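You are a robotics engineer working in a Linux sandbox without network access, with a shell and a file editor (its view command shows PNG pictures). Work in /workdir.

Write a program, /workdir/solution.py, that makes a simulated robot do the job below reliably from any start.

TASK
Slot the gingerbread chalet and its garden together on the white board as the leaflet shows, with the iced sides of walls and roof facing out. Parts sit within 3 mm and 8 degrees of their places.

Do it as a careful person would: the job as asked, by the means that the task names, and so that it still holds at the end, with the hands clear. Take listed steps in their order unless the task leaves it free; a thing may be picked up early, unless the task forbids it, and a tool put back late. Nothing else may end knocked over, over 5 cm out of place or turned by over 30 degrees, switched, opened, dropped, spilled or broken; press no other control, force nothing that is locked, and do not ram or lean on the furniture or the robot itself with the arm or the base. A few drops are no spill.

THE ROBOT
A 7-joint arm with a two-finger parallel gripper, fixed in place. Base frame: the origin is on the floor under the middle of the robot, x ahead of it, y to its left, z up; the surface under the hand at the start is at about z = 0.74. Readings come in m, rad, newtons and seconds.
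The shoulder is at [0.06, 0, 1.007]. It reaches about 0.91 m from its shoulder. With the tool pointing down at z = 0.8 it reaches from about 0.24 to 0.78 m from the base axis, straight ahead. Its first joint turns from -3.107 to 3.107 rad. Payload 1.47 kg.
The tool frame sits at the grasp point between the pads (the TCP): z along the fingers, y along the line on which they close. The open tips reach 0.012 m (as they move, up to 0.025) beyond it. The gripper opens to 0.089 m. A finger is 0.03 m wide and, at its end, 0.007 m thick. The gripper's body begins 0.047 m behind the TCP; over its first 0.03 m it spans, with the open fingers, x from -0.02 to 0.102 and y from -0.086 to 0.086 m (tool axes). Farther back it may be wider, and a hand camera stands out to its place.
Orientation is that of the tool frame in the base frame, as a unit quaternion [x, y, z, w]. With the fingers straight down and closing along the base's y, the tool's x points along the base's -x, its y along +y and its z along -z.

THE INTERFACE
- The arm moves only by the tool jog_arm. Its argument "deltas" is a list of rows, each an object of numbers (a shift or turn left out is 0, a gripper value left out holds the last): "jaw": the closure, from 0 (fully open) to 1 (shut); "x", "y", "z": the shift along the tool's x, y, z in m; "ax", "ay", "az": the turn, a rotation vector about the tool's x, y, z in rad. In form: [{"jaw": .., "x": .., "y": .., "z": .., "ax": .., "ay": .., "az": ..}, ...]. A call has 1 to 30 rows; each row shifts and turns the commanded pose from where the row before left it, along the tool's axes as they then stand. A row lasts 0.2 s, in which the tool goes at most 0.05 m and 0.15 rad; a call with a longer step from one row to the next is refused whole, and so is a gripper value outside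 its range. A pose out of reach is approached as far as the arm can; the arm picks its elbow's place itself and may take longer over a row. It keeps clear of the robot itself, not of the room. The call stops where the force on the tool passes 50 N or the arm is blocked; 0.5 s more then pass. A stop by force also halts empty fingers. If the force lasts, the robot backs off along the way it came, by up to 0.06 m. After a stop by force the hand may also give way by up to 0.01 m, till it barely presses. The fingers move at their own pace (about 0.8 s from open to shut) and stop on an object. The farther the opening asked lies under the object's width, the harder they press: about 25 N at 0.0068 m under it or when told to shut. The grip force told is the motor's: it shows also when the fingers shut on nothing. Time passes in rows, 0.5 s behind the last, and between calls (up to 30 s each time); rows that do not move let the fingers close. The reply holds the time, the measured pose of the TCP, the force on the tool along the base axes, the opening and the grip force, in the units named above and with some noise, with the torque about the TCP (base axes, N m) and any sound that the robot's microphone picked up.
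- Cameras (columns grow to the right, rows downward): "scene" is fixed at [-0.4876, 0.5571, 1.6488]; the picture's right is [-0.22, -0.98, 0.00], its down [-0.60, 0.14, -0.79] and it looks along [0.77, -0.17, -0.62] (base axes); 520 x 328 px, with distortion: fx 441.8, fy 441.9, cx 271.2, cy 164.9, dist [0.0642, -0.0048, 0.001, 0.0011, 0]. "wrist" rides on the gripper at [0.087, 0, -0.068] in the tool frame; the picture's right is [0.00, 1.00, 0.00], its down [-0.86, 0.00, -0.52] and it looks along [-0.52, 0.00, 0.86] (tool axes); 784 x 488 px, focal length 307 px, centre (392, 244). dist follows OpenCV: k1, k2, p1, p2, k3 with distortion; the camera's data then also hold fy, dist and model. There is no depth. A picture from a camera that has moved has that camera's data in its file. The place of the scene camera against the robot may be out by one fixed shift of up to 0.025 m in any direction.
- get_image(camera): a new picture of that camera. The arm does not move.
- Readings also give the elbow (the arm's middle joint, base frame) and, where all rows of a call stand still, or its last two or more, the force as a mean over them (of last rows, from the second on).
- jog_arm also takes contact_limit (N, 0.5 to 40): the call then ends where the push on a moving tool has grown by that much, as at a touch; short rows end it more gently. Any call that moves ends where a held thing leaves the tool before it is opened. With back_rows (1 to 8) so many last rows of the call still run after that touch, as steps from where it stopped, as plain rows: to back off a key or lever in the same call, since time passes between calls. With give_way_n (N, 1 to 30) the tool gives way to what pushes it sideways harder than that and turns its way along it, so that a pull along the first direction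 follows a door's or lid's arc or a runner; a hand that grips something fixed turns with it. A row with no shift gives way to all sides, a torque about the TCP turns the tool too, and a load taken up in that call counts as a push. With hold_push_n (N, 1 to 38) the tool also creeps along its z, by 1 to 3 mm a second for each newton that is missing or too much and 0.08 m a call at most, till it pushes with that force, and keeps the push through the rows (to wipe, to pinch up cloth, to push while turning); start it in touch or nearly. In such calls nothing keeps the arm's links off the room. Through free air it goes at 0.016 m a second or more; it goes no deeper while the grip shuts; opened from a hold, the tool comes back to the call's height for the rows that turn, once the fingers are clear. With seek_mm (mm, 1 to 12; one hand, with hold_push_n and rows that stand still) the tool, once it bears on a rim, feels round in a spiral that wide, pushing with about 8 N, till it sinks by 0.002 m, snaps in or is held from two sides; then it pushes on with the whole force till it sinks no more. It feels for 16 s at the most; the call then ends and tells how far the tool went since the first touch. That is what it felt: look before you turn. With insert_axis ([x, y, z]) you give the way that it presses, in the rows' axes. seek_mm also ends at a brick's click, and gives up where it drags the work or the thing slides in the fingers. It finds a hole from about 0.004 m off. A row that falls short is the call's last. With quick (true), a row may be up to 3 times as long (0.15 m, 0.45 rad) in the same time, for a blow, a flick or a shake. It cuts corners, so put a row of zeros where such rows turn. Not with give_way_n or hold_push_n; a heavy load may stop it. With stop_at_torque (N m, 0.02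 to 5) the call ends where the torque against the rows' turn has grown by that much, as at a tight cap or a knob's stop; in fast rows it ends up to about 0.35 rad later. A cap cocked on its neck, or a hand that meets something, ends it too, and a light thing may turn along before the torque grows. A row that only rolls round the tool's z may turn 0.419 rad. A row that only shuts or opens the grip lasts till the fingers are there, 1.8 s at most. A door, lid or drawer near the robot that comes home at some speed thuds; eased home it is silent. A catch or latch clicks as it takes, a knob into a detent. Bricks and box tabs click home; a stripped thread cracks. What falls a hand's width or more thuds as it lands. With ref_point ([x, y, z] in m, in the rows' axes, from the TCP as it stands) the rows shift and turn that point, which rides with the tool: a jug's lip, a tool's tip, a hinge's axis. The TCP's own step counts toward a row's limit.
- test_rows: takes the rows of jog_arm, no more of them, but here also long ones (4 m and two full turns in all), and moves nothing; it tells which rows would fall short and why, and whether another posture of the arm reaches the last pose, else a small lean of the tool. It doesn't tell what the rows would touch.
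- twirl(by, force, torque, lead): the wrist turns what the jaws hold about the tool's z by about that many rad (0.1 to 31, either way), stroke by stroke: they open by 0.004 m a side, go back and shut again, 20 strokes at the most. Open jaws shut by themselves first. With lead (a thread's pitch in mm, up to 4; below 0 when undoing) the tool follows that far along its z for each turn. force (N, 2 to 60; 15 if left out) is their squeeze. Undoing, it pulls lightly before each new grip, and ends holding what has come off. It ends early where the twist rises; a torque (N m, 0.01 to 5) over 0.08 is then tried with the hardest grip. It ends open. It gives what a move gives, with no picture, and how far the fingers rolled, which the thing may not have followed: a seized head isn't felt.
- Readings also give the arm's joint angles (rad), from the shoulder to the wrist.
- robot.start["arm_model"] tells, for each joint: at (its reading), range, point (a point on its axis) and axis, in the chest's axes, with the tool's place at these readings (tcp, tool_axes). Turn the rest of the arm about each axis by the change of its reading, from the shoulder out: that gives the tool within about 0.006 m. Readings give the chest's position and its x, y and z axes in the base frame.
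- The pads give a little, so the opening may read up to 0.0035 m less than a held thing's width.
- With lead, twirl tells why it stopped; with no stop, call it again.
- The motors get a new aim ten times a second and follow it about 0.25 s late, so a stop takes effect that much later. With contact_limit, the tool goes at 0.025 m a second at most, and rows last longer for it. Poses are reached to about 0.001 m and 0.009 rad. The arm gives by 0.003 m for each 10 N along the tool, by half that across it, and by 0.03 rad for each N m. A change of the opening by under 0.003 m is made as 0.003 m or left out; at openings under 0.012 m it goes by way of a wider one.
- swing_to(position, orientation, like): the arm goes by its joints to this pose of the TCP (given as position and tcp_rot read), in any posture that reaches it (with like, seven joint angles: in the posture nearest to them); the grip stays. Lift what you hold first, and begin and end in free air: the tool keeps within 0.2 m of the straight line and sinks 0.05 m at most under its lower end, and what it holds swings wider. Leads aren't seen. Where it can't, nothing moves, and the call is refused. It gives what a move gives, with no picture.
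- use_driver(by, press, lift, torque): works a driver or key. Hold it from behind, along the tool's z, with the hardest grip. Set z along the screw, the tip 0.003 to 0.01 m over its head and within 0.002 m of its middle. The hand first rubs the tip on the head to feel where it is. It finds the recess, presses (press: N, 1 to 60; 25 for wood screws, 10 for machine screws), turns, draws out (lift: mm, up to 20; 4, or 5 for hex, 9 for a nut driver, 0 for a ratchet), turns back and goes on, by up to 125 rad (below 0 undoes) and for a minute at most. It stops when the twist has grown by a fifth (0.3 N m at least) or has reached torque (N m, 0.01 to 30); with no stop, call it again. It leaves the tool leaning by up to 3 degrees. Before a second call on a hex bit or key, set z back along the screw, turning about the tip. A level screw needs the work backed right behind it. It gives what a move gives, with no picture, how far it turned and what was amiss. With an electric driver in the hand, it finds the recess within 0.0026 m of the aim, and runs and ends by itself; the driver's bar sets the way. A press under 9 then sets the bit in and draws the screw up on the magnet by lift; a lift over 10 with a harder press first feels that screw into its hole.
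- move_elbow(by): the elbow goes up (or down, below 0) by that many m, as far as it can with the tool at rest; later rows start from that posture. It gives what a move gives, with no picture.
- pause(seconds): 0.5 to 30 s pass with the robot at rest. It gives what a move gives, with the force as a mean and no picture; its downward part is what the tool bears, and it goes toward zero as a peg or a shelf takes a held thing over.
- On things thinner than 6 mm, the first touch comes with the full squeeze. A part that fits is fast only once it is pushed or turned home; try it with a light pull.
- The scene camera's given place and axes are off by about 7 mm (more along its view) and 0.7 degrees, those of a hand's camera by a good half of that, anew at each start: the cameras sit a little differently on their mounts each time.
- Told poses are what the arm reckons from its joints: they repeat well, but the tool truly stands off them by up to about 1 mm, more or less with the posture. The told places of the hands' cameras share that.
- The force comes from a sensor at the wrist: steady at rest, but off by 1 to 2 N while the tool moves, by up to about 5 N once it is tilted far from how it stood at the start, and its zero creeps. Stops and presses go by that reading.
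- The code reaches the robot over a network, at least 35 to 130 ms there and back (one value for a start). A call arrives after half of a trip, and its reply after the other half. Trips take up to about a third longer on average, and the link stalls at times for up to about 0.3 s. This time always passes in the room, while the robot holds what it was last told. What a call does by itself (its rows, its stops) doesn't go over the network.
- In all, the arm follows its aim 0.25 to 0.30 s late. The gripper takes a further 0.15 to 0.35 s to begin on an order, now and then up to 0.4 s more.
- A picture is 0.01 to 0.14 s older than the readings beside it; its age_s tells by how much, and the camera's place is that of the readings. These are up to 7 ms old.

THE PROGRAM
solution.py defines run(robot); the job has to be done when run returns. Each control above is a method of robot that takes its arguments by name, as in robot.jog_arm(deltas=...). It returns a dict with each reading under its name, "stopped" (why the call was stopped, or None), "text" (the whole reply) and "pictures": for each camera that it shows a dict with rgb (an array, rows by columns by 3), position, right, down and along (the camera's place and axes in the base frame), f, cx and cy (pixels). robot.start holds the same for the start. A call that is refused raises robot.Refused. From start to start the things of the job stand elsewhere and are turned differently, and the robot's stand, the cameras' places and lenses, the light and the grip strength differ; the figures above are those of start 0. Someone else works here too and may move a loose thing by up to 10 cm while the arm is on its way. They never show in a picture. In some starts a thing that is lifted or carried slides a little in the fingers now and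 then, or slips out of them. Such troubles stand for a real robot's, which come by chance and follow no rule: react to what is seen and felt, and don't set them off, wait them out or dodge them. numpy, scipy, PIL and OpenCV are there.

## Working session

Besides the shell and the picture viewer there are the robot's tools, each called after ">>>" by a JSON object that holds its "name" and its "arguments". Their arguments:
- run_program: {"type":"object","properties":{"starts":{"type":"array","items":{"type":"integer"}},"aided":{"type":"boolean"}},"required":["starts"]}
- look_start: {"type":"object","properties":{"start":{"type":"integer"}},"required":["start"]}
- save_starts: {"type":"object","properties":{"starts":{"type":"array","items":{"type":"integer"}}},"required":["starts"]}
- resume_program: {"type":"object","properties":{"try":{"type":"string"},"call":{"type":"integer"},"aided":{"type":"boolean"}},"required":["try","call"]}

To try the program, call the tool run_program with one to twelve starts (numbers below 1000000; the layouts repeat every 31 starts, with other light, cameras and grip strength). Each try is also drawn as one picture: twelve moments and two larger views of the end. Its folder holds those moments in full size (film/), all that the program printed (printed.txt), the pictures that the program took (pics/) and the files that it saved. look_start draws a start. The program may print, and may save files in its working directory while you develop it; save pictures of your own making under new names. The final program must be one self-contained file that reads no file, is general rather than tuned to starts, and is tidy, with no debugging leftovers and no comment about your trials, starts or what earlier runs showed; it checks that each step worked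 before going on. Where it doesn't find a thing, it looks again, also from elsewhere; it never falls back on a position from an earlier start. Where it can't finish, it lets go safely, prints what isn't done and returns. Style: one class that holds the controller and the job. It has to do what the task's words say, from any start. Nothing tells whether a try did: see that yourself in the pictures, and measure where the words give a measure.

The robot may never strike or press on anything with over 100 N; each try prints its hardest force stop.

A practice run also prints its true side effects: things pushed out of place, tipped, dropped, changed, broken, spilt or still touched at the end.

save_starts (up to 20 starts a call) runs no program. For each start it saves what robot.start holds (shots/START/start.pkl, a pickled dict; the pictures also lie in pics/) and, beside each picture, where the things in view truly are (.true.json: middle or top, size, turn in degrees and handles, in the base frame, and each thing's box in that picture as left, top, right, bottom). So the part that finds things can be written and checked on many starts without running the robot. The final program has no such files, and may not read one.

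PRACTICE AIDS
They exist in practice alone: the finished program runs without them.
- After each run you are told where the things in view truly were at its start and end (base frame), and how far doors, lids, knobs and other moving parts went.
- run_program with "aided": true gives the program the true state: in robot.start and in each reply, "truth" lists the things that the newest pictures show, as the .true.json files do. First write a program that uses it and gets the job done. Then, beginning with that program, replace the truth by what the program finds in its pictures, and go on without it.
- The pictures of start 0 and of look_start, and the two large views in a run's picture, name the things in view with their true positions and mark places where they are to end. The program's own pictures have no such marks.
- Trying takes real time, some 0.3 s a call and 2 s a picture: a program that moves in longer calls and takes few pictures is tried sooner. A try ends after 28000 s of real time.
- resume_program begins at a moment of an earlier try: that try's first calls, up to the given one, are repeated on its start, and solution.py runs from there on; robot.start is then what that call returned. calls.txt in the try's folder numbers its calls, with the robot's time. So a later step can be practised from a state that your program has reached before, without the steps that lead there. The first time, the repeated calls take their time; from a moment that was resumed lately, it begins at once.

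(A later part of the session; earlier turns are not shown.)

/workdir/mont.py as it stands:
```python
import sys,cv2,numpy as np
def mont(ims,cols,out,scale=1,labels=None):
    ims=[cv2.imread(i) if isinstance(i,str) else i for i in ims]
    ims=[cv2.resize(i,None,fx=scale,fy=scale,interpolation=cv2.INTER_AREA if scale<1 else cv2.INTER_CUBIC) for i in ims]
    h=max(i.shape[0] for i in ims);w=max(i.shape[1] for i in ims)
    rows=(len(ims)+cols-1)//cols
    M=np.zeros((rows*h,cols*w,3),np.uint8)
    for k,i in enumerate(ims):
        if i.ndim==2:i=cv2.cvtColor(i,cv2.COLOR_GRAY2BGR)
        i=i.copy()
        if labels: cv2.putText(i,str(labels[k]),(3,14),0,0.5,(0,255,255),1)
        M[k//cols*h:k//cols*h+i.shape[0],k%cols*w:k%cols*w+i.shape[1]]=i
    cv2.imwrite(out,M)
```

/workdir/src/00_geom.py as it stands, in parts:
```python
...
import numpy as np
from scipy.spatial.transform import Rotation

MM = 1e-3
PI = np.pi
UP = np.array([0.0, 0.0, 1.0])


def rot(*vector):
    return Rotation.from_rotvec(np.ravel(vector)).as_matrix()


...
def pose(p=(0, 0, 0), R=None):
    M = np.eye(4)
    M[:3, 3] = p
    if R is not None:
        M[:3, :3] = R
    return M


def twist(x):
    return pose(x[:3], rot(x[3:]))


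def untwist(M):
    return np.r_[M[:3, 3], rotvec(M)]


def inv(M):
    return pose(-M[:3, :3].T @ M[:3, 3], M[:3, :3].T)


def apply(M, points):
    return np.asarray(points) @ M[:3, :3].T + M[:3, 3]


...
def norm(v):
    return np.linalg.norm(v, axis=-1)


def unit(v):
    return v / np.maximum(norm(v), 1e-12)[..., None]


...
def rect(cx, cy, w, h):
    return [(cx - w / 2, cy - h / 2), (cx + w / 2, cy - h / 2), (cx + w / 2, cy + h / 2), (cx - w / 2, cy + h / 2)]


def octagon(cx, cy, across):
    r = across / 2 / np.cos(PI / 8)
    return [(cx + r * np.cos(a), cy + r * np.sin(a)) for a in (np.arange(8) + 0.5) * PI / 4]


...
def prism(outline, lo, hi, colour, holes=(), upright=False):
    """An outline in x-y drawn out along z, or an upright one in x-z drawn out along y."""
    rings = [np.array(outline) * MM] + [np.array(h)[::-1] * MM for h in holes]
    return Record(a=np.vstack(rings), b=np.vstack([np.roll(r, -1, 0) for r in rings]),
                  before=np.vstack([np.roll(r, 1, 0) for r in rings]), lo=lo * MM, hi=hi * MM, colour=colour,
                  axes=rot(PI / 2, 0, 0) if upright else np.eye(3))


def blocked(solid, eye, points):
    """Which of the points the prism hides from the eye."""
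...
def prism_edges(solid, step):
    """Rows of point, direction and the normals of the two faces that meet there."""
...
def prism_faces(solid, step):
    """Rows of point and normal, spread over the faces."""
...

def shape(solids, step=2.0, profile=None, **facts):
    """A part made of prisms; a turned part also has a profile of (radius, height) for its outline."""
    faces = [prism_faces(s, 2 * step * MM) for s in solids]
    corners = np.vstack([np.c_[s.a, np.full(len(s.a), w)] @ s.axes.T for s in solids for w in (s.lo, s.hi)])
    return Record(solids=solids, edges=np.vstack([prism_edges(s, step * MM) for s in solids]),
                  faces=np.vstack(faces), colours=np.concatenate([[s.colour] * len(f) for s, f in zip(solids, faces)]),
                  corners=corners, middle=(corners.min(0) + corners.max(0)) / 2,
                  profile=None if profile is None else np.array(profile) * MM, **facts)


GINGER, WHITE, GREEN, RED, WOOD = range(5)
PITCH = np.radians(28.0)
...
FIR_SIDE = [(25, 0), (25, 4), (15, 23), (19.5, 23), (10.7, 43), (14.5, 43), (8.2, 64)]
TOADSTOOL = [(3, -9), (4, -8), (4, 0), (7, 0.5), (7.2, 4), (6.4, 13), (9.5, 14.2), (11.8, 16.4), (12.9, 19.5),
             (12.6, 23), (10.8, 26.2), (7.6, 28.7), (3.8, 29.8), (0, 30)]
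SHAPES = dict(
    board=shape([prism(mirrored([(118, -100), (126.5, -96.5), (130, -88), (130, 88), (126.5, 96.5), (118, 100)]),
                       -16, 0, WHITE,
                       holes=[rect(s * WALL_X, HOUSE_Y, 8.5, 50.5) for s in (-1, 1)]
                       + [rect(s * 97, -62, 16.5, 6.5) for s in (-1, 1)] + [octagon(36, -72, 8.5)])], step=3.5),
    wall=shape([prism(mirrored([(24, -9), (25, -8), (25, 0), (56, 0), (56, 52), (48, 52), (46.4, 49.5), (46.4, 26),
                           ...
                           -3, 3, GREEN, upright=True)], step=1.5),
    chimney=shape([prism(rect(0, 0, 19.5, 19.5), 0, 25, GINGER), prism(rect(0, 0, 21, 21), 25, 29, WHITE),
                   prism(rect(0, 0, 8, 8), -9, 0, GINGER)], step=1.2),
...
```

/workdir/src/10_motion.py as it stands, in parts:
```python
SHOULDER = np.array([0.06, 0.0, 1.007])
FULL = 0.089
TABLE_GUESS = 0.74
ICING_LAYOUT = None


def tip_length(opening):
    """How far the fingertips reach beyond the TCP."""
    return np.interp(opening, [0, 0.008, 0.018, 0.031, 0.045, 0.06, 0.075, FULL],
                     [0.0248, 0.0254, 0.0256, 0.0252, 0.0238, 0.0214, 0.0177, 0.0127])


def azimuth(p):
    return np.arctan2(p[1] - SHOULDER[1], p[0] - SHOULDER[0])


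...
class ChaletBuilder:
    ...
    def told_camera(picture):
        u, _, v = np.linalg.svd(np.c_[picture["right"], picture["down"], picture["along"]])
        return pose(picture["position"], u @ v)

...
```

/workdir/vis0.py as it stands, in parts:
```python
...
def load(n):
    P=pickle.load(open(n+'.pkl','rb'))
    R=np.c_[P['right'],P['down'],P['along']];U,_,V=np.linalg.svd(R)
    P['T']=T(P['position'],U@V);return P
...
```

>>> {"name": "run_program", "arguments": {"starts": [33,34,35,38,40,43,47,53], "aided": true}}

```text
start 33: the program ran to its end; ended at 38 s after 19 calls; force stops 0; side effects: none; picture: runs/013_start33/film.png
truly, at the start (base frame, m): gingerbread board middle [0.433, 0.282, 0.748], turned 32.0 degrees; gingerbread side wall middle [0.259, 0.441, 0.783], turned -44.0 degrees; gingerbread gable middle [0.322, 0.506, 0.798], turned -44.0 degrees; gingerbread side wall middle [0.291, 0.474, 0.783], turned -44.0 degrees; gingerbread gable middle [0.353, 0.538, 0.798], turned -44.0 degrees; gingerbread roof plank middle [0.552, 0.012, 0.744], turned 27.0 degrees; gingerbread roof plank middle [0.73, 0.251, 0.744], turned 110.0 degrees; gingerbread roof plank middle [0.605, 0.138, 0.744], turned -142.0 degrees; gingerbread roof plank middle [0.65, 0.185, 0.744], turned 41.0 degrees; sugar ridge beam middle [0.848, 0.19, 0.746], turned -161.0 degrees; red-dotted fir half middle [0.459, 0.564, 0.789], turned -47.0 degrees; white-dotted fir half middle [0.506, 0.512, 0.784], turned -47.0 degrees; red-dotted fir half middle [0.554, 0.461, 0.789], turned -47.0 degrees; white-dotted fir half middle [0.601, 0.409, 0.784], turned -47.0 degrees; gingerbread chimney middle [0.566, 0.1, 0.759], turned 141.0 degrees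; marzipan toadstool middle [0.442, 0.067, 0.759], turned -26.0 degrees
truly, at the end (base frame, m): gingerbread board middle [0.433, 0.282, 0.748], turned 32.0 degrees; gingerbread side wall middle [0.259, 0.441, 0.783], turned -44.0 degrees; gingerbread gable middle [0.322, 0.506, 0.798], turned -44.0 degrees; gingerbread side wall middle [0.291, 0.474, 0.783], turned -44.0 degrees; gingerbread gable middle [0.353, 0.538, 0.798], turned -44.0 degrees; gingerbread roof plank middle [0.552, 0.012, 0.744], turned 27.0 degrees; gingerbread roof plank middle [0.73, 0.251, 0.744], turned 110.0 degrees; gingerbread roof plank middle [0.605, 0.138, 0.744], turned -142.0 degrees; gingerbread roof plank middle [0.65, 0.185, 0.744], turned 41.0 degrees; sugar ridge beam middle [0.848, 0.19, 0.746], turned -161.0 degrees; red-dotted fir half middle [0.459, 0.564, 0.789], turned -47.0 degrees; white-dotted fir half middle [0.506, 0.512, 0.784], turned -47.0 degrees; red-dotted fir half middle [0.554, 0.461, 0.789], turned -47.0 degrees; white-dotted fir half middle [0.601, 0.409, 0.784], turned -47.0 degrees; gingerbread chimney middle [0.566, 0.1, 0.759], turned 141.0 degrees; marzipan toadstool middle [0.442, 0.067, 0.759], turned -26.0 degrees

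start 34: the program ran to its end; ended at 37 s after 19 calls; force stops 0; side effects: none; picture: runs/013_start34/film.png
truly, at the start (base frame, m): gingerbread board middle [0.35, 0.401, 0.748], turned -44.0 degrees; gingerbread side wall middle [0.098, 0.47, 0.783], turned -42.0 degrees; gingerbread gable middle [0.158, 0.537, 0.798], turned -42.0 degrees; gingerbread side wall middle [0.128, 0.504, 0.783], turned -42.0 degrees; gingerbread gable middle [0.188, 0.571, 0.798], turned -42.0 degrees; gingerbread roof plank middle [0.426, 0.152, 0.744], turned 52.0 degrees; gingerbread roof plank middle [0.477, 0.194, 0.744], turned 43.0 degrees; gingerbread roof plank middle [0.524, 0.23, 0.744], turned 52.0 degrees; gingerbread roof plank middle [0.555, 0.295, 0.744], turned 42.0 degrees; sugar ridge beam middle [0.589, 0.327, 0.746], turned -138.0 degrees; red-dotted fir half middle [0.354, 0.641, 0.789], turned -42.0 degrees; white-dotted fir half middle [0.406, 0.594, 0.784], turned -42.0 degrees; red-dotted fir half middle [0.458, 0.548, 0.789], turned -42.0 degrees; white-dotted fir half middle [0.51, 0.501, 0.784], turned -42.0 degrees; gingerbread chimney middle [0.462, 0.288, 0.75], turned 54.0 degrees; marzipan toadstool middle [0.444, 0.505, 0.759], turned -43.0 degrees
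truly, at the end (base frame, m): gingerbread board middle [0.35, 0.401, 0.748], turned -44.0 degrees; gingerbread side wall middle [0.098, 0.47, 0.783], turned -42.0 degrees; gingerbread gable middle [0.158, 0.537, 0.798], turned -42.0 degrees; gingerbread side wall middle [0.128, 0.504, 0.783], turned -42.0 degrees; gingerbread gable middle [0.188, 0.571, 0.798], turned -42.0 degrees; gingerbread roof plank middle [0.426, 0.152, 0.744], turned 52.0 degrees; gingerbread roof plank middle [0.477, 0.194, 0.744], turned 43.0 degrees; gingerbread roof plank middle [0.524, 0.23, 0.744], turned 52.0 degrees; gingerbread roof plank middle [0.555, 0.295, 0.744], turned 42.0 degrees; sugar ridge beam middle [0.589, 0.327, 0.746], turned -138.0 degrees; red-dotted fir half middle [0.354, 0.641, 0.789], turned -42.0 degrees; white-dotted fir half middle [0.406, 0.594, 0.784], turned -42.0 degrees; red-dotted fir half middle [0.458, 0.548, 0.789], turned -42.0 degrees; white-dotted fir half middle [0.51, 0.501, 0.784], turned -42.0 degrees; gingerbread chimney middle [0.462, 0.288, 0.75], turned 54.0 degrees; marzipan toadstool middle [0.444, 0.505, 0.759], turned -43.0 degrees

start 35: the program ran to its end; ended at 38 s after 19 calls; force stops 0; side effects: none; picture: runs/013_start35/film.png
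truly, at the start (base frame, m): gingerbread board middle [0.298, 0.349, 0.748], turned -41.0 degrees; gingerbread side wall middle [0.097, 0.487, 0.783], turned -39.0 degrees; gingerbread gable middle [0.154, 0.557, 0.798], turned -39.0 degrees; gingerbread side wall middle [0.125, 0.522, 0.783], turned -39.0 degrees; gingerbread gable middle [0.182, 0.591, 0.798], turned -39.0 degrees; gingerbread roof plank middle [0.412, 0.077, 0.744], turned 50.0 degrees; gingerbread roof plank middle [0.425, 0.162, 0.744], turned 44.0 degrees; gingerbread roof plank middle [0.491, 0.187, 0.744], turned 47.0 degrees; gingerbread roof plank middle [0.526, 0.222, 0.744], turned 45.0 degrees; sugar ridge beam middle [0.632, 0.364, 0.746], turned 47.0 degrees; red-dotted fir half middle [0.308, 0.662, 0.789], turned -53.0 degrees; white-dotted fir half middle [0.35, 0.606, 0.784], turned -53.0 degrees; red-dotted fir half middle [0.392, 0.55, 0.789], turned -53.0 degrees; white-dotted fir half middle [0.434, 0.494, 0.784], turned -53.0 degrees; gingerbread chimney middle [0.604, 0.167, 0.75], turned -33.0 degrees; marzipan toadstool middle [0.494, 0.13, 0.759], turned -134.0 degrees
truly, at the end (base frame, m): gingerbread board middle [0.298, 0.349, 0.748], turned -41.0 degrees; gingerbread side wall middle [0.097, 0.487, 0.783], turned -39.0 degrees; gingerbread gable middle [0.154, 0.557, 0.798], turned -39.0 degrees; gingerbread side wall middle [0.125, 0.522, 0.783], turned -39.0 degrees; gingerbread gable middle [0.182, 0.591, 0.798], turned -39.0 degrees; gingerbread roof plank middle [0.412, 0.077, 0.744], turned 50.0 degrees; gingerbread roof plank middle [0.425, 0.162, 0.744], turned 44.0 degrees; gingerbread roof plank middle [0.491, 0.187, 0.744], turned 47.0 degrees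; gingerbread roof plank middle [0.526, 0.222, 0.744], turned 45.0 degrees; sugar ridge beam middle [0.632, 0.364, 0.746], turned 47.0 degrees; red-dotted fir half middle [0.308, 0.662, 0.789], turned -53.0 degrees; white-dotted fir half middle [0.35, 0.606, 0.784], turned -53.0 degrees; red-dotted fir half middle [0.392, 0.55, 0.789], turned -53.0 degrees; white-dotted fir half middle [0.434, 0.494, 0.784], turned -53.0 degrees; gingerbread chimney middle [0.604, 0.167, 0.75], turned -33.0 degrees; marzipan toadstool middle [0.494, 0.13, 0.759], turned -134.0 degrees

start 38: the program ran to its end; ended at 38 s after 19 calls; force stops 0; side effects: none; picture: runs/013_start38/film.png
truly, at the start (base frame, m): gingerbread board middle [0.419, 0.307, 0.748], turned 35.0 degrees; gingerbread side wall middle [0.196, 0.403, 0.783], turned -27.0 degrees; gingerbread gable middle [0.237, 0.483, 0.798], turned -27.0 degrees; gingerbread side wall middle [0.217, 0.443, 0.783], turned -27.0 degrees; gingerbread gable middle [0.258, 0.523, 0.798], turned -27.0 degrees; gingerbread roof plank middle [0.517, 0.044, 0.744], turned 48.0 degrees; gingerbread roof plank middle [0.57, 0.147, 0.744], turned -121.0 degrees; gingerbread roof plank middle [0.727, 0.265, 0.744], turned 143.0 degrees; gingerbread roof plank middle [0.634, 0.206, 0.744], turned 48.0 degrees; sugar ridge beam middle [0.805, 0.164, 0.746], turned -56.0 degrees; red-dotted fir half middle [0.408, 0.614, 0.789], turned -47.0 degrees; white-dotted fir half middle [0.456, 0.563, 0.784], turned -47.0 degrees; red-dotted fir half middle [0.504, 0.512, 0.789], turned -47.0 degrees; white-dotted fir half middle [0.551, 0.46, 0.784], turned -47.0 degrees; gingerbread chimney middle [0.275,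 0.354, 0.75], turned -143.0 degrees; marzipan toadstool middle [0.534, 0.031, 0.767], turned -102.0 degrees
truly, at the end (base frame, m): gingerbread board middle [0.419, 0.307, 0.748], turned 35.0 degrees; gingerbread side wall middle [0.196, 0.403, 0.783], turned -27.0 degrees; gingerbread gable middle [0.237, 0.483, 0.798], turned -27.0 degrees; gingerbread side wall middle [0.217, 0.443, 0.783], turned -27.0 degrees; gingerbread gable middle [0.258, 0.523, 0.798], turned -27.0 degrees; gingerbread roof plank middle [0.517, 0.044, 0.744], turned 48.0 degrees; gingerbread roof plank middle [0.57, 0.147, 0.744], turned -121.0 degrees; gingerbread roof plank middle [0.727, 0.265, 0.744], turned 143.0 degrees; gingerbread roof plank middle [0.634, 0.206, 0.744], turned 48.0 degrees; sugar ridge beam middle [0.805, 0.164, 0.746], turned -56.0 degrees; red-dotted fir half middle [0.408, 0.614, 0.789], turned -47.0 degrees; white-dotted fir half middle [0.456, 0.563, 0.784], turned -47.0 degrees; red-dotted fir half middle [0.504, 0.512, 0.789], turned -47.0 degrees; white-dotted fir half middle [0.551, 0.46, 0.784], turned -47.0 degrees; gingerbread chimney middle [0.275, 0.354, 0.75], turned -143.0 degrees; marzipan toadstool middle [0.534, 0.031, 0.767], turned -102.0 degrees

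start 40: the program ran to its end; ended at 37 s after 19 calls; force stops 0; side effects: none; picture: runs/013_start40/film.png
truly, at the start (base frame, m): gingerbread board middle [0.4, 0.354, 0.748], turned -49.0 degrees; gingerbread side wall middle [0.195, 0.493, 0.783], turned -38.0 degrees; gingerbread gable middle [0.251, 0.563, 0.798], turned -38.0 degrees; gingerbread side wall middle [0.223, 0.528, 0.783], turned -38.0 degrees; gingerbread gable middle [0.279, 0.599, 0.798], turned -38.0 degrees; gingerbread roof plank middle [0.424, 0.124, 0.744], turned 47.0 degrees; gingerbread roof plank middle [0.527, 0.109, 0.744], turned 34.0 degrees; gingerbread roof plank middle [0.566, 0.187, 0.744], turned 42.0 degrees; gingerbread roof plank middle [0.613, 0.241, 0.744], turned 47.0 degrees; sugar ridge beam middle [0.696, 0.277, 0.746], turned 88.0 degrees; red-dotted fir half middle [0.374, 0.654, 0.789], turned -44.0 degrees; white-dotted fir half middle [0.424, 0.605, 0.784], turned -44.0 degrees; red-dotted fir half middle [0.475, 0.556, 0.789], turned -44.0 degrees; white-dotted fir half middle [0.525, 0.507, 0.784], turned -44.0 degrees; gingerbread chimney middle [0.472, 0.445, 0.759], turned -103.0 degrees; marzipan toadstool middle [0.668, 0.175, 0.75], turned -77.0 degrees
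truly, at the end (base frame, m): gingerbread board middle [0.4, 0.354, 0.748], turned -49.0 degrees; gingerbread side wall middle [0.195, 0.493, 0.783], turned -38.0 degrees; gingerbread gable middle [0.251, 0.563, 0.798], turned -38.0 degrees; gingerbread side wall middle [0.223, 0.528, 0.783], turned -38.0 degrees; gingerbread gable middle [0.279, 0.599, 0.798], turned -38.0 degrees; gingerbread roof plank middle [0.424, 0.124, 0.744], turned 47.0 degrees; gingerbread roof plank middle [0.527, 0.109, 0.744], turned 34.0 degrees; gingerbread roof plank middle [0.566, 0.187, 0.744], turned 42.0 degrees; gingerbread roof plank middle [0.613, 0.241, 0.744], turned 47.0 degrees; sugar ridge beam middle [0.696, 0.277, 0.746], turned 88.0 degrees; red-dotted fir half middle [0.374, 0.654, 0.789], turned -44.0 degrees; white-dotted fir half middle [0.424, 0.605, 0.784], turned -44.0 degrees; red-dotted fir half middle [0.475, 0.556, 0.789], turned -44.0 degrees; white-dotted fir half middle [0.525, 0.507, 0.784], turned -44.0 degrees; gingerbread chimney middle [0.472, 0.445, 0.759], turned -103.0 degrees; marzipan toadstool middle [0.668, 0.175, 0.75], turned -77.0 degrees

start 43: the program ran to its end; ended at 39 s after 19 calls; force stops 0; side effects: none; picture: runs/013_start43/film.png
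truly, at the start (base frame, m): gingerbread board middle [0.376, 0.241, 0.748], turned 135.0 degrees; gingerbread side wall middle [0.183, 0.402, 0.783], turned -54.0 degrees; gingerbread gable middle [0.255, 0.455, 0.798], turned -54.0 degrees; gingerbread side wall middle [0.219, 0.429, 0.783], turned -54.0 degrees; gingerbread gable middle [0.291, 0.482, 0.798], turned -54.0 degrees; gingerbread roof plank middle [0.468, 0.032, 0.744], turned 51.0 degrees; gingerbread roof plank middle [0.523, 0.085, 0.744], turned 45.0 degrees; gingerbread roof plank middle [0.561, 0.116, 0.744], turned 47.0 degrees; gingerbread roof plank middle [0.611, 0.15, 0.744], turned 54.0 degrees; sugar ridge beam middle [0.698, 0.245, 0.746], turned 127.0 degrees; red-dotted fir half middle [0.338, 0.549, 0.789], turned -46.0 degrees; white-dotted fir half middle [0.386, 0.499, 0.784], turned -46.0 degrees; red-dotted fir half middle [0.435, 0.448, 0.789], turned -46.0 degrees; white-dotted fir half middle [0.483, 0.398, 0.784], turned -46.0 degrees; gingerbread chimney middle [0.366, 0.646, 0.759], turned -95.0 degrees; marzipan toadstool middle [0.605, 0.108, 0.759], turned -5.0 degrees
truly, at the end (base frame, m): gingerbread board middle [0.376, 0.241, 0.748], turned 135.0 degrees; gingerbread side wall middle [0.183, 0.402, 0.783], turned -54.0 degrees; gingerbread gable middle [0.255, 0.455, 0.798], turned -54.0 degrees; gingerbread side wall middle [0.219, 0.429, 0.783], turned -54.0 degrees; gingerbread gable middle [0.291, 0.482, 0.798], turned -54.0 degrees; gingerbread roof plank middle [0.468, 0.032, 0.744], turned 51.0 degrees; gingerbread roof plank middle [0.523, 0.085, 0.744], turned 45.0 degrees; gingerbread roof plank middle [0.561, 0.116, 0.744], turned 47.0 degrees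; gingerbread roof plank middle [0.611, 0.15, 0.744], turned 54.0 degrees; sugar ridge beam middle [0.698, 0.245, 0.746], turned 127.0 degrees; red-dotted fir half middle [0.338, 0.549, 0.789], turned -46.0 degrees; white-dotted fir half middle [0.386, 0.499, 0.784], turned -46.0 degrees; red-dotted fir half middle [0.435, 0.448, 0.789], turned -46.0 degrees; white-dotted fir half middle [0.483, 0.398, 0.784], turned -46.0 degrees; gingerbread chimney middle [0.366, 0.646, 0.759], turned -95.0 degrees; marzipan toadstool middle [0.605, 0.108, 0.759], turned -5.0 degrees

start 47: the program ran to its end; ended at 37 s after 19 calls; force stops 0; side effects: none; picture: runs/013_start47/film.png
truly, at the start (base frame, m): gingerbread board middle [0.415, 0.302, 0.748], turned -143.0 degrees; gingerbread side wall middle [0.227, 0.416, 0.783], turned -28.0 degrees; gingerbread gable middle [0.27, 0.496, 0.798], turned -28.0 degrees; gingerbread side wall middle [0.248, 0.456, 0.783], turned -28.0 degrees; gingerbread gable middle [0.291, 0.535, 0.798], turned -28.0 degrees; gingerbread roof plank middle [0.582, -0.029, 0.744], turned -123.0 degrees; gingerbread roof plank middle [0.549, 0.115, 0.744], turned 41.0 degrees; gingerbread roof plank middle [0.748, 0.296, 0.744], turned 67.0 degrees; gingerbread roof plank middle [0.625, 0.222, 0.744], turned 51.0 degrees; sugar ridge beam middle [0.706, 0.242, 0.746], turned 47.0 degrees; red-dotted fir half middle [0.383, 0.622, 0.789], turned -41.0 degrees; white-dotted fir half middle [0.436, 0.577, 0.784], turned -41.0 degrees; red-dotted fir half middle [0.489, 0.531, 0.789], turned -41.0 degrees; white-dotted fir half middle [0.542, 0.485, 0.784], turned -41.0 degrees; gingerbread chimney middle [0.749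, 0.292, 0.767], turned 24.0 degrees; marzipan toadstool middle [0.583, 0.195, 0.759], turned 43.0 degrees
truly, at the end (base frame, m): gingerbread board middle [0.415, 0.302, 0.748], turned -143.0 degrees; gingerbread side wall middle [0.227, 0.416, 0.783], turned -28.0 degrees; gingerbread gable middle [0.27, 0.496, 0.798], turned -28.0 degrees; gingerbread side wall middle [0.248, 0.456, 0.783], turned -28.0 degrees; gingerbread gable middle [0.291, 0.535, 0.798], turned -28.0 degrees; gingerbread roof plank middle [0.582, -0.029, 0.744], turned -123.0 degrees; gingerbread roof plank middle [0.549, 0.115, 0.744], turned 41.0 degrees; gingerbread roof plank middle [0.748, 0.296, 0.744], turned 67.0 degrees; gingerbread roof plank middle [0.625, 0.222, 0.744], turned 51.0 degrees; sugar ridge beam middle [0.706, 0.242, 0.746], turned 47.0 degrees; red-dotted fir half middle [0.383, 0.622, 0.789], turned -41.0 degrees; white-dotted fir half middle [0.436, 0.577, 0.784], turned -41.0 degrees; red-dotted fir half middle [0.489, 0.531, 0.789], turned -41.0 degrees; white-dotted fir half middle [0.542, 0.485, 0.784], turned -41.0 degrees; gingerbread chimney middle [0.749, 0.292, 0.767], turned 24.0 degrees; marzipan toadstool middle [0.583, 0.195, 0.759], turned 43.0 degrees

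start 53: the program ran to its end; ended at 38 s after 19 calls; force stops 0; side effects: none; picture: runs/013_start53/film.png
truly, at the start (base frame, m): gingerbread board middle [0.423, 0.063, 0.748], turned -89.0 degrees; gingerbread side wall middle [0.384, 0.328, 0.783], turned -97.0 degrees; gingerbread gable middle [0.473, 0.317, 0.798], turned -97.0 degrees; gingerbread side wall middle [0.429, 0.323, 0.783], turned -97.0 degrees; gingerbread gable middle [0.518, 0.312, 0.798], turned -97.0 degrees; gingerbread roof plank middle [0.307, -0.205, 0.744], turned -7.0 degrees; gingerbread roof plank middle [0.367, -0.165, 0.744], turned 3.0 degrees; gingerbread roof plank middle [0.545, -0.159, 0.744], turned 3.0 degrees; gingerbread roof plank middle [0.465, -0.183, 0.744], turned 1.0 degrees; sugar ridge beam middle [0.632, -0.243, 0.746], turned 33.0 degrees; red-dotted fir half middle [0.638, 0.33, 0.789], turned -91.0 degrees; white-dotted fir half middle [0.636, 0.26, 0.784], turned -91.0 degrees; red-dotted fir half middle [0.635, 0.19, 0.789], turned -91.0 degrees; white-dotted fir half middle [0.633, 0.12, 0.784], turned -91.0 degrees; gingerbread chimney middle [0.411, -0.162, 0.75], turned 102.0 degrees; marzipan toadstool middle [0.652, -0.143, 0.759], turned 16.0 degrees
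truly, at the end (base frame, m): gingerbread board middle [0.423, 0.063, 0.748], turned -89.0 degrees; gingerbread side wall middle [0.384, 0.328, 0.783], turned -97.0 degrees; gingerbread gable middle [0.473, 0.317, 0.798], turned -97.0 degrees; gingerbread side wall middle [0.429, 0.323, 0.783], turned -97.0 degrees; gingerbread gable middle [0.518, 0.312, 0.798], turned -97.0 degrees; gingerbread roof plank middle [0.307, -0.205, 0.744], turned -7.0 degrees; gingerbread roof plank middle [0.367, -0.165, 0.744], turned 3.0 degrees; gingerbread roof plank middle [0.545, -0.159, 0.744], turned 3.0 degrees; gingerbread roof plank middle [0.465, -0.183, 0.744], turned 1.0 degrees; sugar ridge beam middle [0.632, -0.243, 0.746], turned 33.0 degrees; red-dotted fir half middle [0.638, 0.33, 0.789], turned -91.0 degrees; white-dotted fir half middle [0.636, 0.26, 0.784], turned -91.0 degrees; red-dotted fir half middle [0.635, 0.19, 0.789], turned -91.0 degrees; white-dotted fir half middle [0.633, 0.12, 0.784], turned -91.0 degrees; gingerbread chimney middle [0.411, -0.162, 0.75], turned 102.0 degrees; marzipan toadstool middle [0.652, -0.143, 0.759], turned 16.0 degrees
```

```bash
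cd /workdir && python3 - <<'E'
s=open('src/00_geom.py').read()
i=s.index('def shape(solids');j=s.index('GINGER, WHITE')
s=s[:i]+'''def turned_skin(profile, sides=20):
    """Edge rows and face rows of the facets that a profile of (radius, height) sweeps about z."""
    r, z = (np.array(profile) * MM).T
    a = np.arange(sides) * 2 * PI / sides
    grid = np.stack([np.outer(r, np.cos(a)), np.outer(r, np.sin(a)), np.outer(z, np.ones(sides))], -1)
    round_step, up_step = np.roll(grid, -1, 1) - grid, grid[1:] - grid[:-1]
    normal = unit(np.cross(round_step[1:] + round_step[:-1], up_step))
    ribs = [grid[:-1] + up_step / 2, unit(up_step), np.roll(normal, 1, 1), normal]
    hoops = [(grid + round_step / 2)[1:-1], unit(round_step[1:-1]), normal[:-1], normal[1:]]
    faces = [grid[:-1] + up_step / 2 + (round_step[1:] + round_step[:-1]) / 4, normal]
    return (np.vstack([np.stack(rows, 2).reshape(-1, 4, 3) for rows in (ribs, hoops)]),
            np.stack(faces, 2).reshape(-1, 2, 3))


def shape(solids, step=2.0, turned=(), **facts):
    """A part made of prisms; for a turned part they only cast its shadow and profiles give its look."""
    skins = ([(*turned_skin(profile), colour) for profile, colour in turned]
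             or [(prism_edges(s, step * MM), prism_faces(s, 2 * step * MM), s.colour) for s in solids])
    edges, faces = (np.vstack([skin[k] for skin in skins]) for k in (0, 1))
    edge_colours, face_colours = (np.concatenate([[skin[2]] * len(skin[k]) for skin in skins]) for k in (0, 1))
    points = np.vstack([edges[:, 0], faces[:, 0]])
    return Record(solids=solids, edges=edges, faces=faces, edge_colours=edge_colours, face_colours=face_colours,
                  points=points, middle=(points.min(0) + points.max(0)) / 2,
                  radius=norm(np.ptp(points, axis=0)) / 2, **facts)


def rounded(width, depth, radius):
    arc = np.linspace(0, PI / 2, 5)
    return [(sx * (width / 2 - radius) + radius * np.cos(a + k * PI / 2),
             sy * (depth / 2 - radius) + radius * np.sin(a + k * PI / 2))
            for k, (sx, sy) in enumerate(((1, 1), (-1, 1), (-1, -1), (1, -1))) for a in arc]


'''+s[j:]
i=s.index('TOADSTOOL = [');j=s.index('SHAPES = dict(')
s=s[:i]+'''STEM = [(0, -9), (3, -9), (4, -8), (4, -4), (4, 0), (7, 0), (7.2, 4), (7, 8), (6.6, 12), (6.4, 15)]
CAP = [(13 * np.sin(a), 21.5 - 8.5 * np.cos(a)) for a in np.linspace(0.5, PI, 11)]
'''+s[j:]
i=s.index('    chimney=shape(')
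s=s[:i]+'''    chimney=shape([prism(rect(0, 0, 18, 18), 0, 25, GINGER), prism(rect(0, 0, 21, 21), 25, 29, WHITE),
                   prism(rect(0, 0, 8, 8), -9, 0, GINGER)], step=1.2),
    toadstool=shape([prism(octagon(0, 0, 6.6), -8, 0, WHITE), prism(octagon(0, 0, 11.5), 0.5, 15, WHITE),
                     prism(octagon(0, 0, 21.5), 18, 25, RED), prism(octagon(0, 0, 15), 15.5, 27.5, RED)],
                    turned=[(STEM, WHITE), (CAP, RED)]),
    wall_rack=shape([prism(rounded(140, 180, 6), -22, 0, WOOD,
                           holes=[rect(0, y, w, 8.5) for y, w in ((-67.5, 50.5), (-22.5, 50.5), (22.5, 120.5),
                                                                  (67.5, 120.5))])], step=3.5),
    fir_rack=shape([prism(rounded(400, 50, 6), -22, 0, WOOD,
                          holes=[rect(x, 0, w, 6.5) for x, w in ((-145, 16.5), (-75, 50.5), (-5, 16.5), (65, 50.5))]
                          + [rect(125, 0, 8.5, 8.5), octagon(170, 0, 8.5)])], step=3.5))
RACKS = dict(wall_rack=[("wall", 0, -67.5, 0), ("wall", 0, -22.5, 0), ("gable", 0, 22.5, -10), ("gable", 0, 67.5, -10)],
             fir_rack=[("red_fir", -145, 0, 0), ("white_fir", -75, 0, -10), ("red_fir", -5, 0, 0),
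                       ("white_fir", 65, 0, -10)])


def tip_length(opening):
    """How far the fingertips reach beyond the TCP."""
    return np.interp(opening, [0, 0.008, 0.018, 0.031, 0.045, 0.06, 0.075, FULL],
                     [0.0248, 0.0254, 0.0256, 0.0252, 0.0238, 0.0214, 0.0177, 0.0127])


def hand_boxes(opening):
    """Low and high corners of the boxes that hold the fingers, the gripper and its camera, in tool axes."""
    gap, tip = opening / 2 / MM, tip_length(opening) / MM
    finger = [(15.5, gap, gap + 7.5, tip - 20, tip), (16, gap, gap + 13, tip - 39, tip - 20),
              (16, gap, gap + 22, tip - 50, tip - 39), (18, 0, gap + 34, -47, tip - 50)]
    boxes = [[(-w, min(s * a, s * b), top), (w, max(s * a, s * b), end)]
             for w, a, b, top, end in finger for s in (-1, 1)]
    wide = max(50, gap + 42)
    return np.array(boxes + [[(-22, -wide, -77), (102, wide, -47)], [(-45, -62, -250), (115, 62, -77)]]) * MM
'''
s=s.replace('UP = np.array([0.0, 0.0, 1.0])\n','UP = np.array([0.0, 0.0, 1.0])\nFULL = 0.089\n')
open('src/00_geom.py','w').write(s)
m=open('src/10_motion.py').read()
i=m.index('def tip_length');j=m.index('def azimuth')
m=(m[:i]+m[j:]).replace('FULL = 0.089\n','').replace('ICING_LAYOUT = None\n','')
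open('src/10_motion.py','w').write(m)
E
cat > src/05_vision.py <<'E'


def make_view(picture, camera, hand=None, opening=FULL):
    """A picture with its camera's pose; what the fingers hide is marked as unseen."""
    rgb, f, centre = picture["rgb"], picture["f"], np.array([picture["cx"], picture["cy"]])
    if picture.get("dist") is not None:
        lens = np.array([[f, 0, centre[0]], [0, picture.get("fy", f), centre[1]], [0, 0, 1]])
        rgb = cv2.undistort(rgb, lens, np.array(picture["dist"], float))
    view = Record(rgb=rgb, camera=camera, f=f, centre=centre, looks=None,
                  smooth=cv2.GaussianBlur(rgb.astype(np.float32), (0, 0), 0.6))
    hidden = np.zeros(rgb.shape[:2], np.uint8)
    for box in hand_boxes(opening)[:8] if hand is not None else ():
        corners = project(view, apply(hand, list(itertools.product(*box.T))))[0]
        cv2.fillConvexPoly(hidden, cv2.convexHull(np.round(corners).astype(np.int32)), 1)
    hidden[[0, -1]] = hidden[:, [0, -1]] = 1
    view.seen = cv2.dilate(hidden, np.ones((7, 7), np.uint8)) == 0
    return view


def project(view, points):
    q = apply(inv(view.camera), points)
    depth = np.maximum(q[..., 2], 1e-3)
    return view.f * q[..., :2] / depth[..., None] + view.centre, depth


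def pixels(image, uv):
    """The nearest pixels; places off the picture give its rim."""
    uv = np.clip(uv + 0.5, 0, [image.shape[1] - 1, image.shape[0] - 1]).astype(int)
    return image[uv[..., 1], uv[..., 0]]


def in_sight(view, points, things):
    """Which of the points the view shows, with these things in the way."""
    eye = view.camera[:3, 3]
    free = pixels(view.seen, project(view, points)[0])
    rays = unit(points - eye)
    for thing in things:
        back = inv(thing.pose)
        near = free & (norm(np.cross(rays, apply(thing.pose, thing.shape.middle) - eye)) < thing.shape.radius + MM)
        for solid in thing.shape.solids if near.any() else ():
            free[near] &= ~blocked(solid, apply(back, eye), apply(back, points[near]))
    return free


def visible_edges(view, things, others=()):
    """Samples of the edges that the view shows: point, direction, and whether it lies on an outline."""
    rows, outlines = [], []
    for thing in things:
        e = thing.shape.edges
        sight = apply(inv(thing.pose), view.camera[:3, 3]) - e[:, 0]
        front = (sight[:, None] * e[:, 2:]).sum(2) > 0
        outline = front[:, 0] != front[:, 1]
        keep = outline | (front.all(1) & ((e[:, 2] * e[:, 3]).sum(1) < 0.6))
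        keep &= norm(np.cross(unit(sight), e[:, 1])) > 0.25
        rows.append(e[keep] @ thing.pose[:3, :3].T + np.outer([1, 0, 0, 0], thing.pose[:3, 3]))
        outlines.append(outline[keep])
    rows, outlines = np.vstack(rows), np.concatenate(outlines)
    free = in_sight(view, rows[:, 0] + 0.1 * MM * (rows[:, 2] + rows[:, 3]), list(things) + list(others))
    return rows[free, 0], rows[free, 1], outlines[free]


def edge_matches(view, points, directions, width):
    """The strongest colour steps across each edge, within a width in metres or a few pixels."""
    uv, depth = project(view, points)
    along = unit(project(view, points + 0.1 * MM * directions)[0] - uv)
    across = along[:, ::-1] * [-1, 1]
    reach = float(np.clip(width * view.f / np.median(depth), 2.0, 30.0))
    steps = np.arange(-np.ceil(reach) - 1, np.ceil(reach) + 1.1, 0.5)
    line = uv[:, None] + steps[:, None] * across[:, None]
    profile = sum(cv2.remap(view.smooth, (line + s * along[:, None]).astype(np.float32), None, cv2.INTER_CUBIC)
                  for s in (-1.0, 0.0, 1.0)) / 3
    change = profile[:, 2:] - profile[:, :-2]
    grey = change.mean(2)
    slope = np.sqrt(grey ** 2 + 2 * ((change - grey[..., None]) ** 2).sum(2))
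    a, b, c = slope[:, :-2], slope[:, 1:-1], slope[:, 2:]
    strength = b / (profile[:, 2:-2].mean(2) + 40) * (b > a) * (b >= c) * pixels(view.seen, line[:, 2:-2])
    offset = steps[2:-2] + 0.25 * (a - c) / np.minimum(a - 2 * b + c, -1e-6)
    best = np.argsort(-strength, 1)[:, :4]
    strength, offset = np.take_along_axis(strength, best, 1), np.take_along_axis(offset, best, 1)
    return Record(across=across, reach=reach, weight=np.clip((strength - 0.025) / 0.1, 0, 1),
                  found=(uv * across).sum(1)[:, None] + np.clip(offset, -99, 99))


def moved(things, change):
    return [Record(shape=t.shape, pose=change @ t.pose) for t in things]


def fit_edges(things, frame, views, spread, widths, others=()):
    """Moves the things together with a frame until their edges lie on those in the views.

    The spread says how far each of the frame's six coordinates is expected to be off."""
    now, stiffness = frame, np.diag(np.array(spread, float) ** -2)
    information, hits = stiffness, []
    for width in widths:
        sets = []
        for view in views:
            points, directions, outline = visible_edges(view, moved(things, now @ inv(frame)), others)
            if len(points) >= 8:
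                sets.append((view, apply(inv(now), points), outline, edge_matches(view, points, directions, width)))
        for narrowing in (0.6, 0.5, 0.4, 0.3, 0.25, 0.25):
            information, pull, hits = stiffness.copy(), -stiffness @ untwist(inv(frame) @ now), []
            for view, local, outline, match in sets:
                uv, depth = project(view, apply(now, local))
                miss = match.found - (uv * match.across).sum(1)[:, None]
                sigma = max(narrowing * match.reach, 0.55)
                weight = match.weight * np.exp(-0.5 * (miss / sigma) ** 2)
                hits.append(np.c_[weight.max(1) > 0.1, outline])
                weight /= (weight.sum(1, keepdims=True) + 0.25) * sigma ** 2 * 4
                slope = np.c_[view.f * match.across, -((uv - view.centre) * match.across).sum(1)] / depth[:, None]
                slope = slope @ view.camera[:3, :3].T @ now[:3, :3]
                slope = np.c_[slope, np.cross(local, slope)]
                information += slope.T @ (slope * weight.sum(1)[:, None])
                pull += slope.T @ (weight * miss).sum(1)
            now = now @ twist(np.linalg.solve(information, pull))
    hits = np.vstack(hits + [np.zeros((0, 2), bool)])
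    return Record(frame=now, change=now @ inv(frame), information=information, count=int(hits[:, 1].sum()),
                  support=hits[hits[:, 1], 0].sum() / (hits[:, 1].sum() + 3))
E
cat > dev.py <<'E'
import pickle,sys,glob,time
for _f in sorted(glob.glob('/workdir/src/*.py')): exec(open(_f).read())
from mont import mont
np.set_printoptions(precision=2,suppress=True,linewidth=170)
def overlay(view,things,s=2,gain=1.3,mask=True,crop=None,others=()):
    im=view.rgb[...,::-1].astype(float)*gain
    if mask: im[~view.seen]+=[40,0,0]
    im=cv2.resize(np.clip(im,0,255).astype(np.uint8),None,fx=s,fy=s,interpolation=cv2.INTER_CUBIC)
    if things:
        p,d,o=visible_edges(view,things,others);u=project(view,p)[0]
        for a,oo in zip(u,o): cv2.circle(im,tuple(np.round(((a+.5)*s-.5)*16).astype(int)),12,(255,255,0) if oo else (255,0,255),-1,cv2.LINE_AA,4)
    if crop is not None:
        c=project(view,apply(things[0].pose,things[0].shape.middle))[0]*s
        im=cv2.getRectSubPix(im,crop,tuple(map(float,np.round(c))))
    return im
KIND={'gingerbread board':'board','gingerbread side wall':'wall','gingerbread gable':'gable','gingerbread roof plank':'plank','sugar ridge beam':'beam','red-dotted fir half':'red_fir','white-dotted fir half':'white_fir','gingerbread chimney':'chimney','marzipan toadstool':'toadstool'}
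def T(kind,M): return Record(kind=kind,shape=SHAPES[kind],pose=M)
def true_things(truth):
    out=[]
    for t in truth:
        k=KIND.get(t['name'])
        if k is None: continue
        R=rot(0,0,np.radians(t['yaw']+(90 if k in('plank','beam') else 0)))
        th=T(k,pose(np.array(t['centre'])-R@SHAPES[k].middle,R));th.tilt=t['tilt'];th.centre=np.array(t['centre']);out.append(th)
    return out
def old(n,x=None):
    P=pickle.load(open('/workdir/runs/'+n+'.pkl','rb'))
    return P
E
python3 - <<'E'
exec(open('/workdir/dev.py').read())
d=pickle.load(open('runs/013_start38/survey.pkl','rb'))
print(d['start']['scene'].keys(), d['pics'][1]['truth'][0])
th=true_things(d['truth'])
V=[make_view(P,ChaletBuilder.told_camera(P),P['tool'],P['opening']) for P in d['pics']]
B=th[0]
ims=[]
for v in V:
    t=time.time();r=fit_edges([B],B.pose,[v],[.01]*3+[.02]*3,[.014,.007,.003,.001]);print(untwist(inv(B.pose)@r.frame)*1000,r.count,round(r.support,2),round(time.time()-t,3))
    ims.append(overlay(v,moved(th,r.change),1))
mont(ims[:6],2,'v/a.png')
E
```

```text
dict_keys(['position', 'right', 'down', 'along', 'f', 'cx', 'cy', 'fy', 'dist', 'model', 'age_s', 'rgb']) {'name': 'gingerbread board', 'centre': [0.419, 0.307, 0.748], 'size': [0.26, 0.2, 0.016], 'yaw': 35.0, 'tilt': 0, 'foot_top_z': [0.74, 0.756]}
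[ 6.43 -0.06 -0.03  2.34 -7.53 15.02] 304 0.95 0.02
[-1.33  4.46 -0.72  3.88  7.37 14.17] 320 0.8 0.024
[-2.1   4.32  2.78  5.14  0.43 14.91] 297 0.92 0.02
[ 0.92 -3.32  1.11 -3.69 -6.65 15.18] 281 0.94 0.019
[ 1.6  -6.47  2.02 -7.13 -3.66 17.21] 324 0.94 0.021
[ 7.28 -6.14  3.74 -7.87 -6.49 16.39] 304 0.9 0.019
[ 8.54  6.2   2.53  4.25 -7.05 16.82] 342 0.94 0.02
[ 5.94 -1.5   3.63 -2.75 -5.47 18.81] 178 0.96 0.012
```

View /workdir/v/a.png

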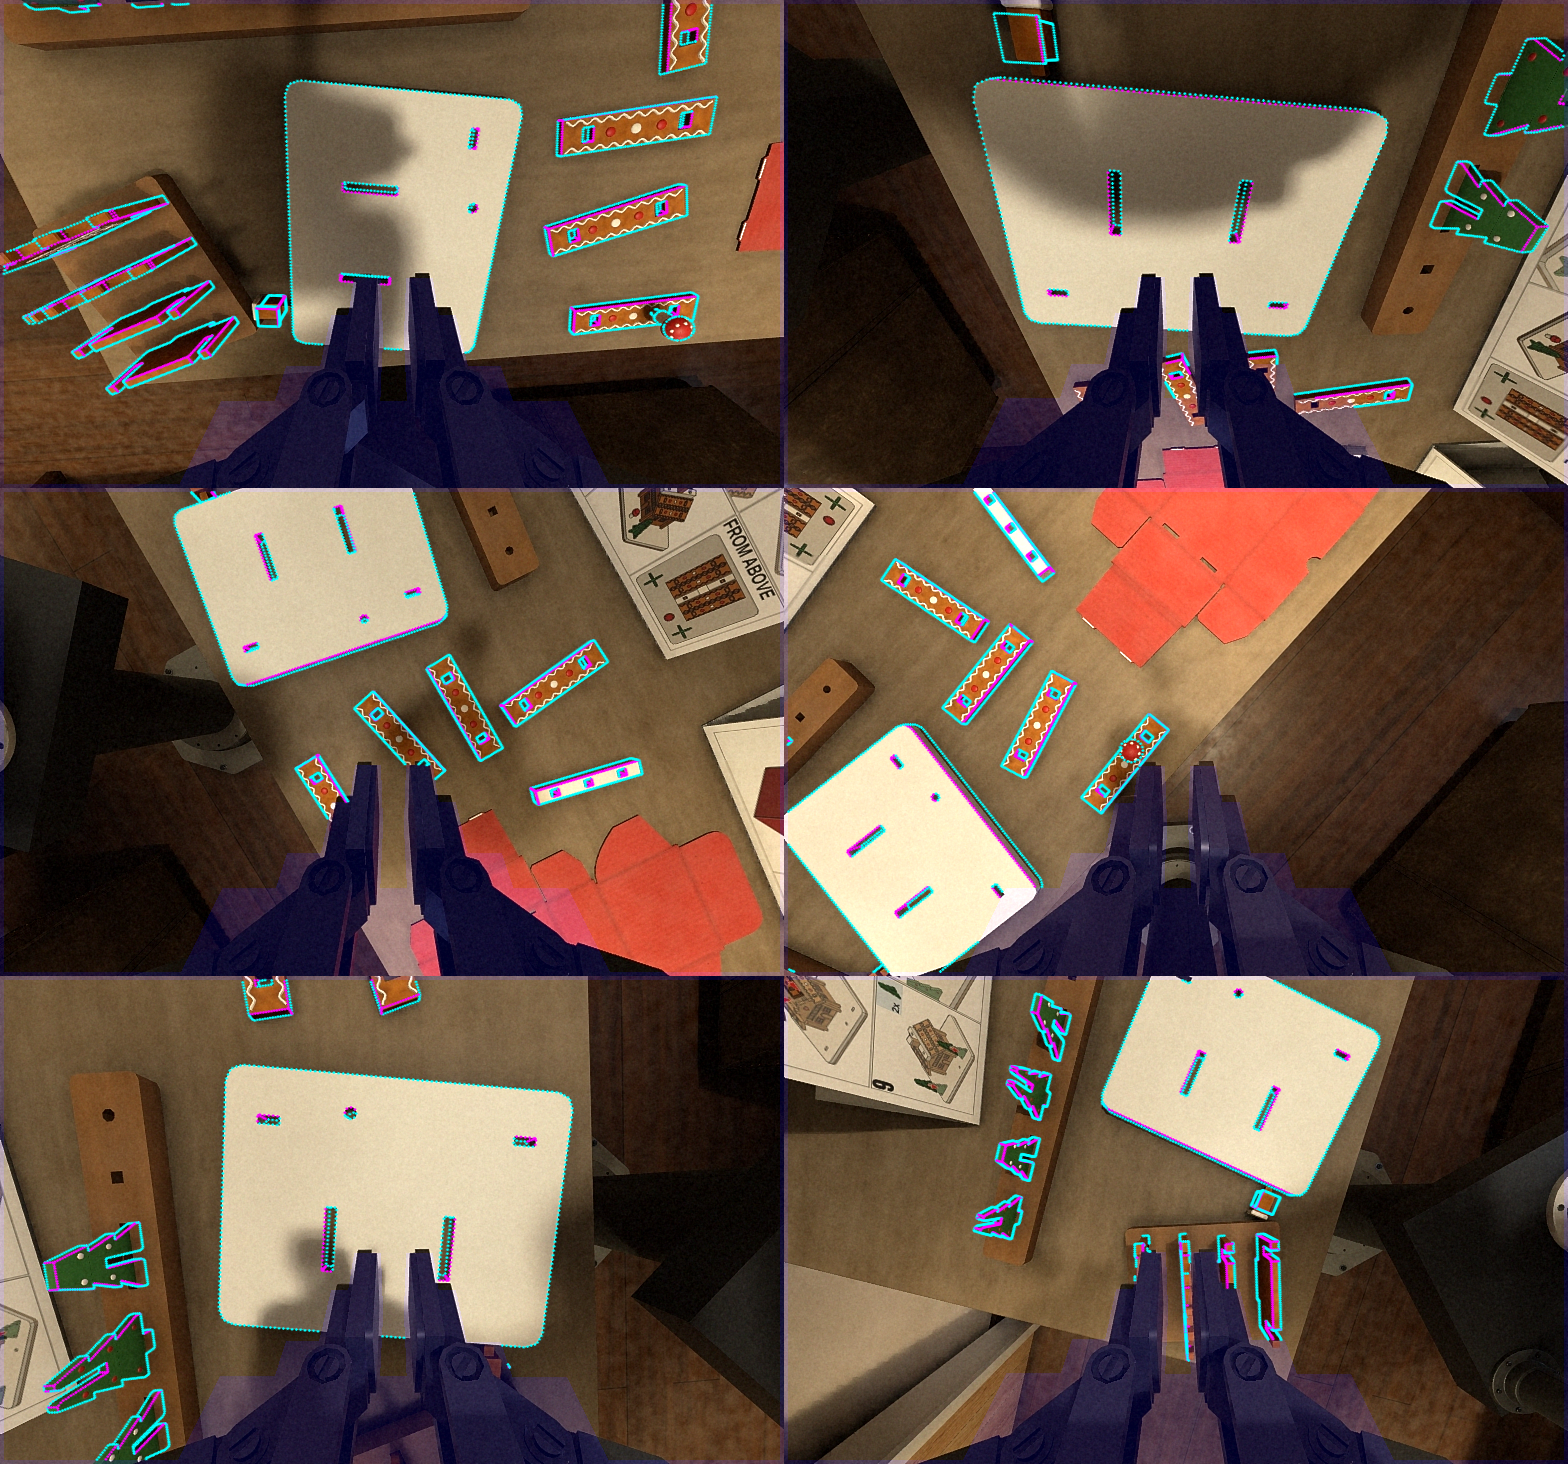

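```bash
cd /workdir && sed -i 's/^from scipy.spatial.transform import Rotation/from scipy.optimize import least_squares\nfrom scipy.spatial.transform import Rotation/' src/00_geom.py && cat >> src/05_vision.py <<'E'


def hand_eye(sightings, board):
    """The camera's error on its mount and the board's pose, from (told camera, fit of the board) pairs."""
    wobble = np.diag(np.square([0.5 * MM] * 3 + [0.002] * 3))
    weights = [np.linalg.cholesky(np.linalg.inv(np.linalg.inv(fit.information) + wobble)).T for _, fit in sightings]

    def misfit(x):
        rows = [w @ untwist(inv(told @ twist(x[:6]) @ fit.seen) @ board @ twist(x[6:]))
                for w, (told, fit) in zip(weights, sightings)]
        return np.r_[np.concatenate(rows), x[:3] / 0.01, x[3:6] / 0.02, x[9:11] / 0.001]

    x = least_squares(misfit, np.zeros(12), loss="soft_l1", f_scale=2.0, x_scale=MM).x
    return twist(x[:6]), board @ twist(x[6:]), np.abs(misfit(x)[:-8]).reshape(-1, 6).max(1)
E
cat >> dev.py <<'E'
def survey(n):
    d=pickle.load(open(glob.glob(f'/workdir/runs/*_start{n}/survey.pkl')[-1],'rb'))
    th=true_things(d['truth']);B=th[0]
    told=[ChaletBuilder.told_camera(P) for P in d['pics']]
    V=[make_view(P,c,P['tool'],P['opening']) for P,c in zip(d['pics'],told)]
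    S=[]
    for v in V:
        r=fit_edges([B],B.pose,[v],[.01]*3+[.02]*3,[.014,.007,.003,.001]);r=fit_edges([B],r.frame,[v],[.02]*3+[.05]*3,[.001,.001]);r.seen=inv(v.camera)@r.frame
        if r.count>120 and r.support>.6:S.append((v.camera,r))
    X,M,res=hand_eye(S,B.pose)
    for v in V: v.camera=v.camera@X
    d['X']=X;d['res']=res;d['dB']=untwist(inv(B.pose)@M);B.pose=M
    return d,th,V
STARTS=[8,14,33,34,35,38,40,43,47,53]
E
python3 - <<'E'
exec(open('/workdir/dev.py').read())
st={}
for n in STARTS:
    d,th,V=survey(n)
    print(n,untwist(d['X'])*1000,d['dB']*1000,np.round(d['res'],1))
    errs=[]
    for t in th[1:]:
        if t.tilt or t.kind in('chimney','toadstool'): continue
        r=fit_edges([t],t.pose,V,[.005,.005,.002,.002,.002,.03],[.004,.002,.001],[o for o in th if o is not t])
        st.setdefault(t.kind,[]).append(np.r_[untwist(inv(t.pose)@r.frame)*1000,r.support*100]);t.pose=r.frame
for k,v in st.items(): print(k,np.mean(v,0),np.std(v,0),np.min(v,0)[-1])
E
```

```text
Traceback (most recent call last):
  File "<stdin>", line 4, in <module>
  File "<string>", line 38, in survey
  File "<string>", line 130, in hand_eye
  File "<string>", line 128, in misfit
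ValueError: need at least one array to concatenate
```

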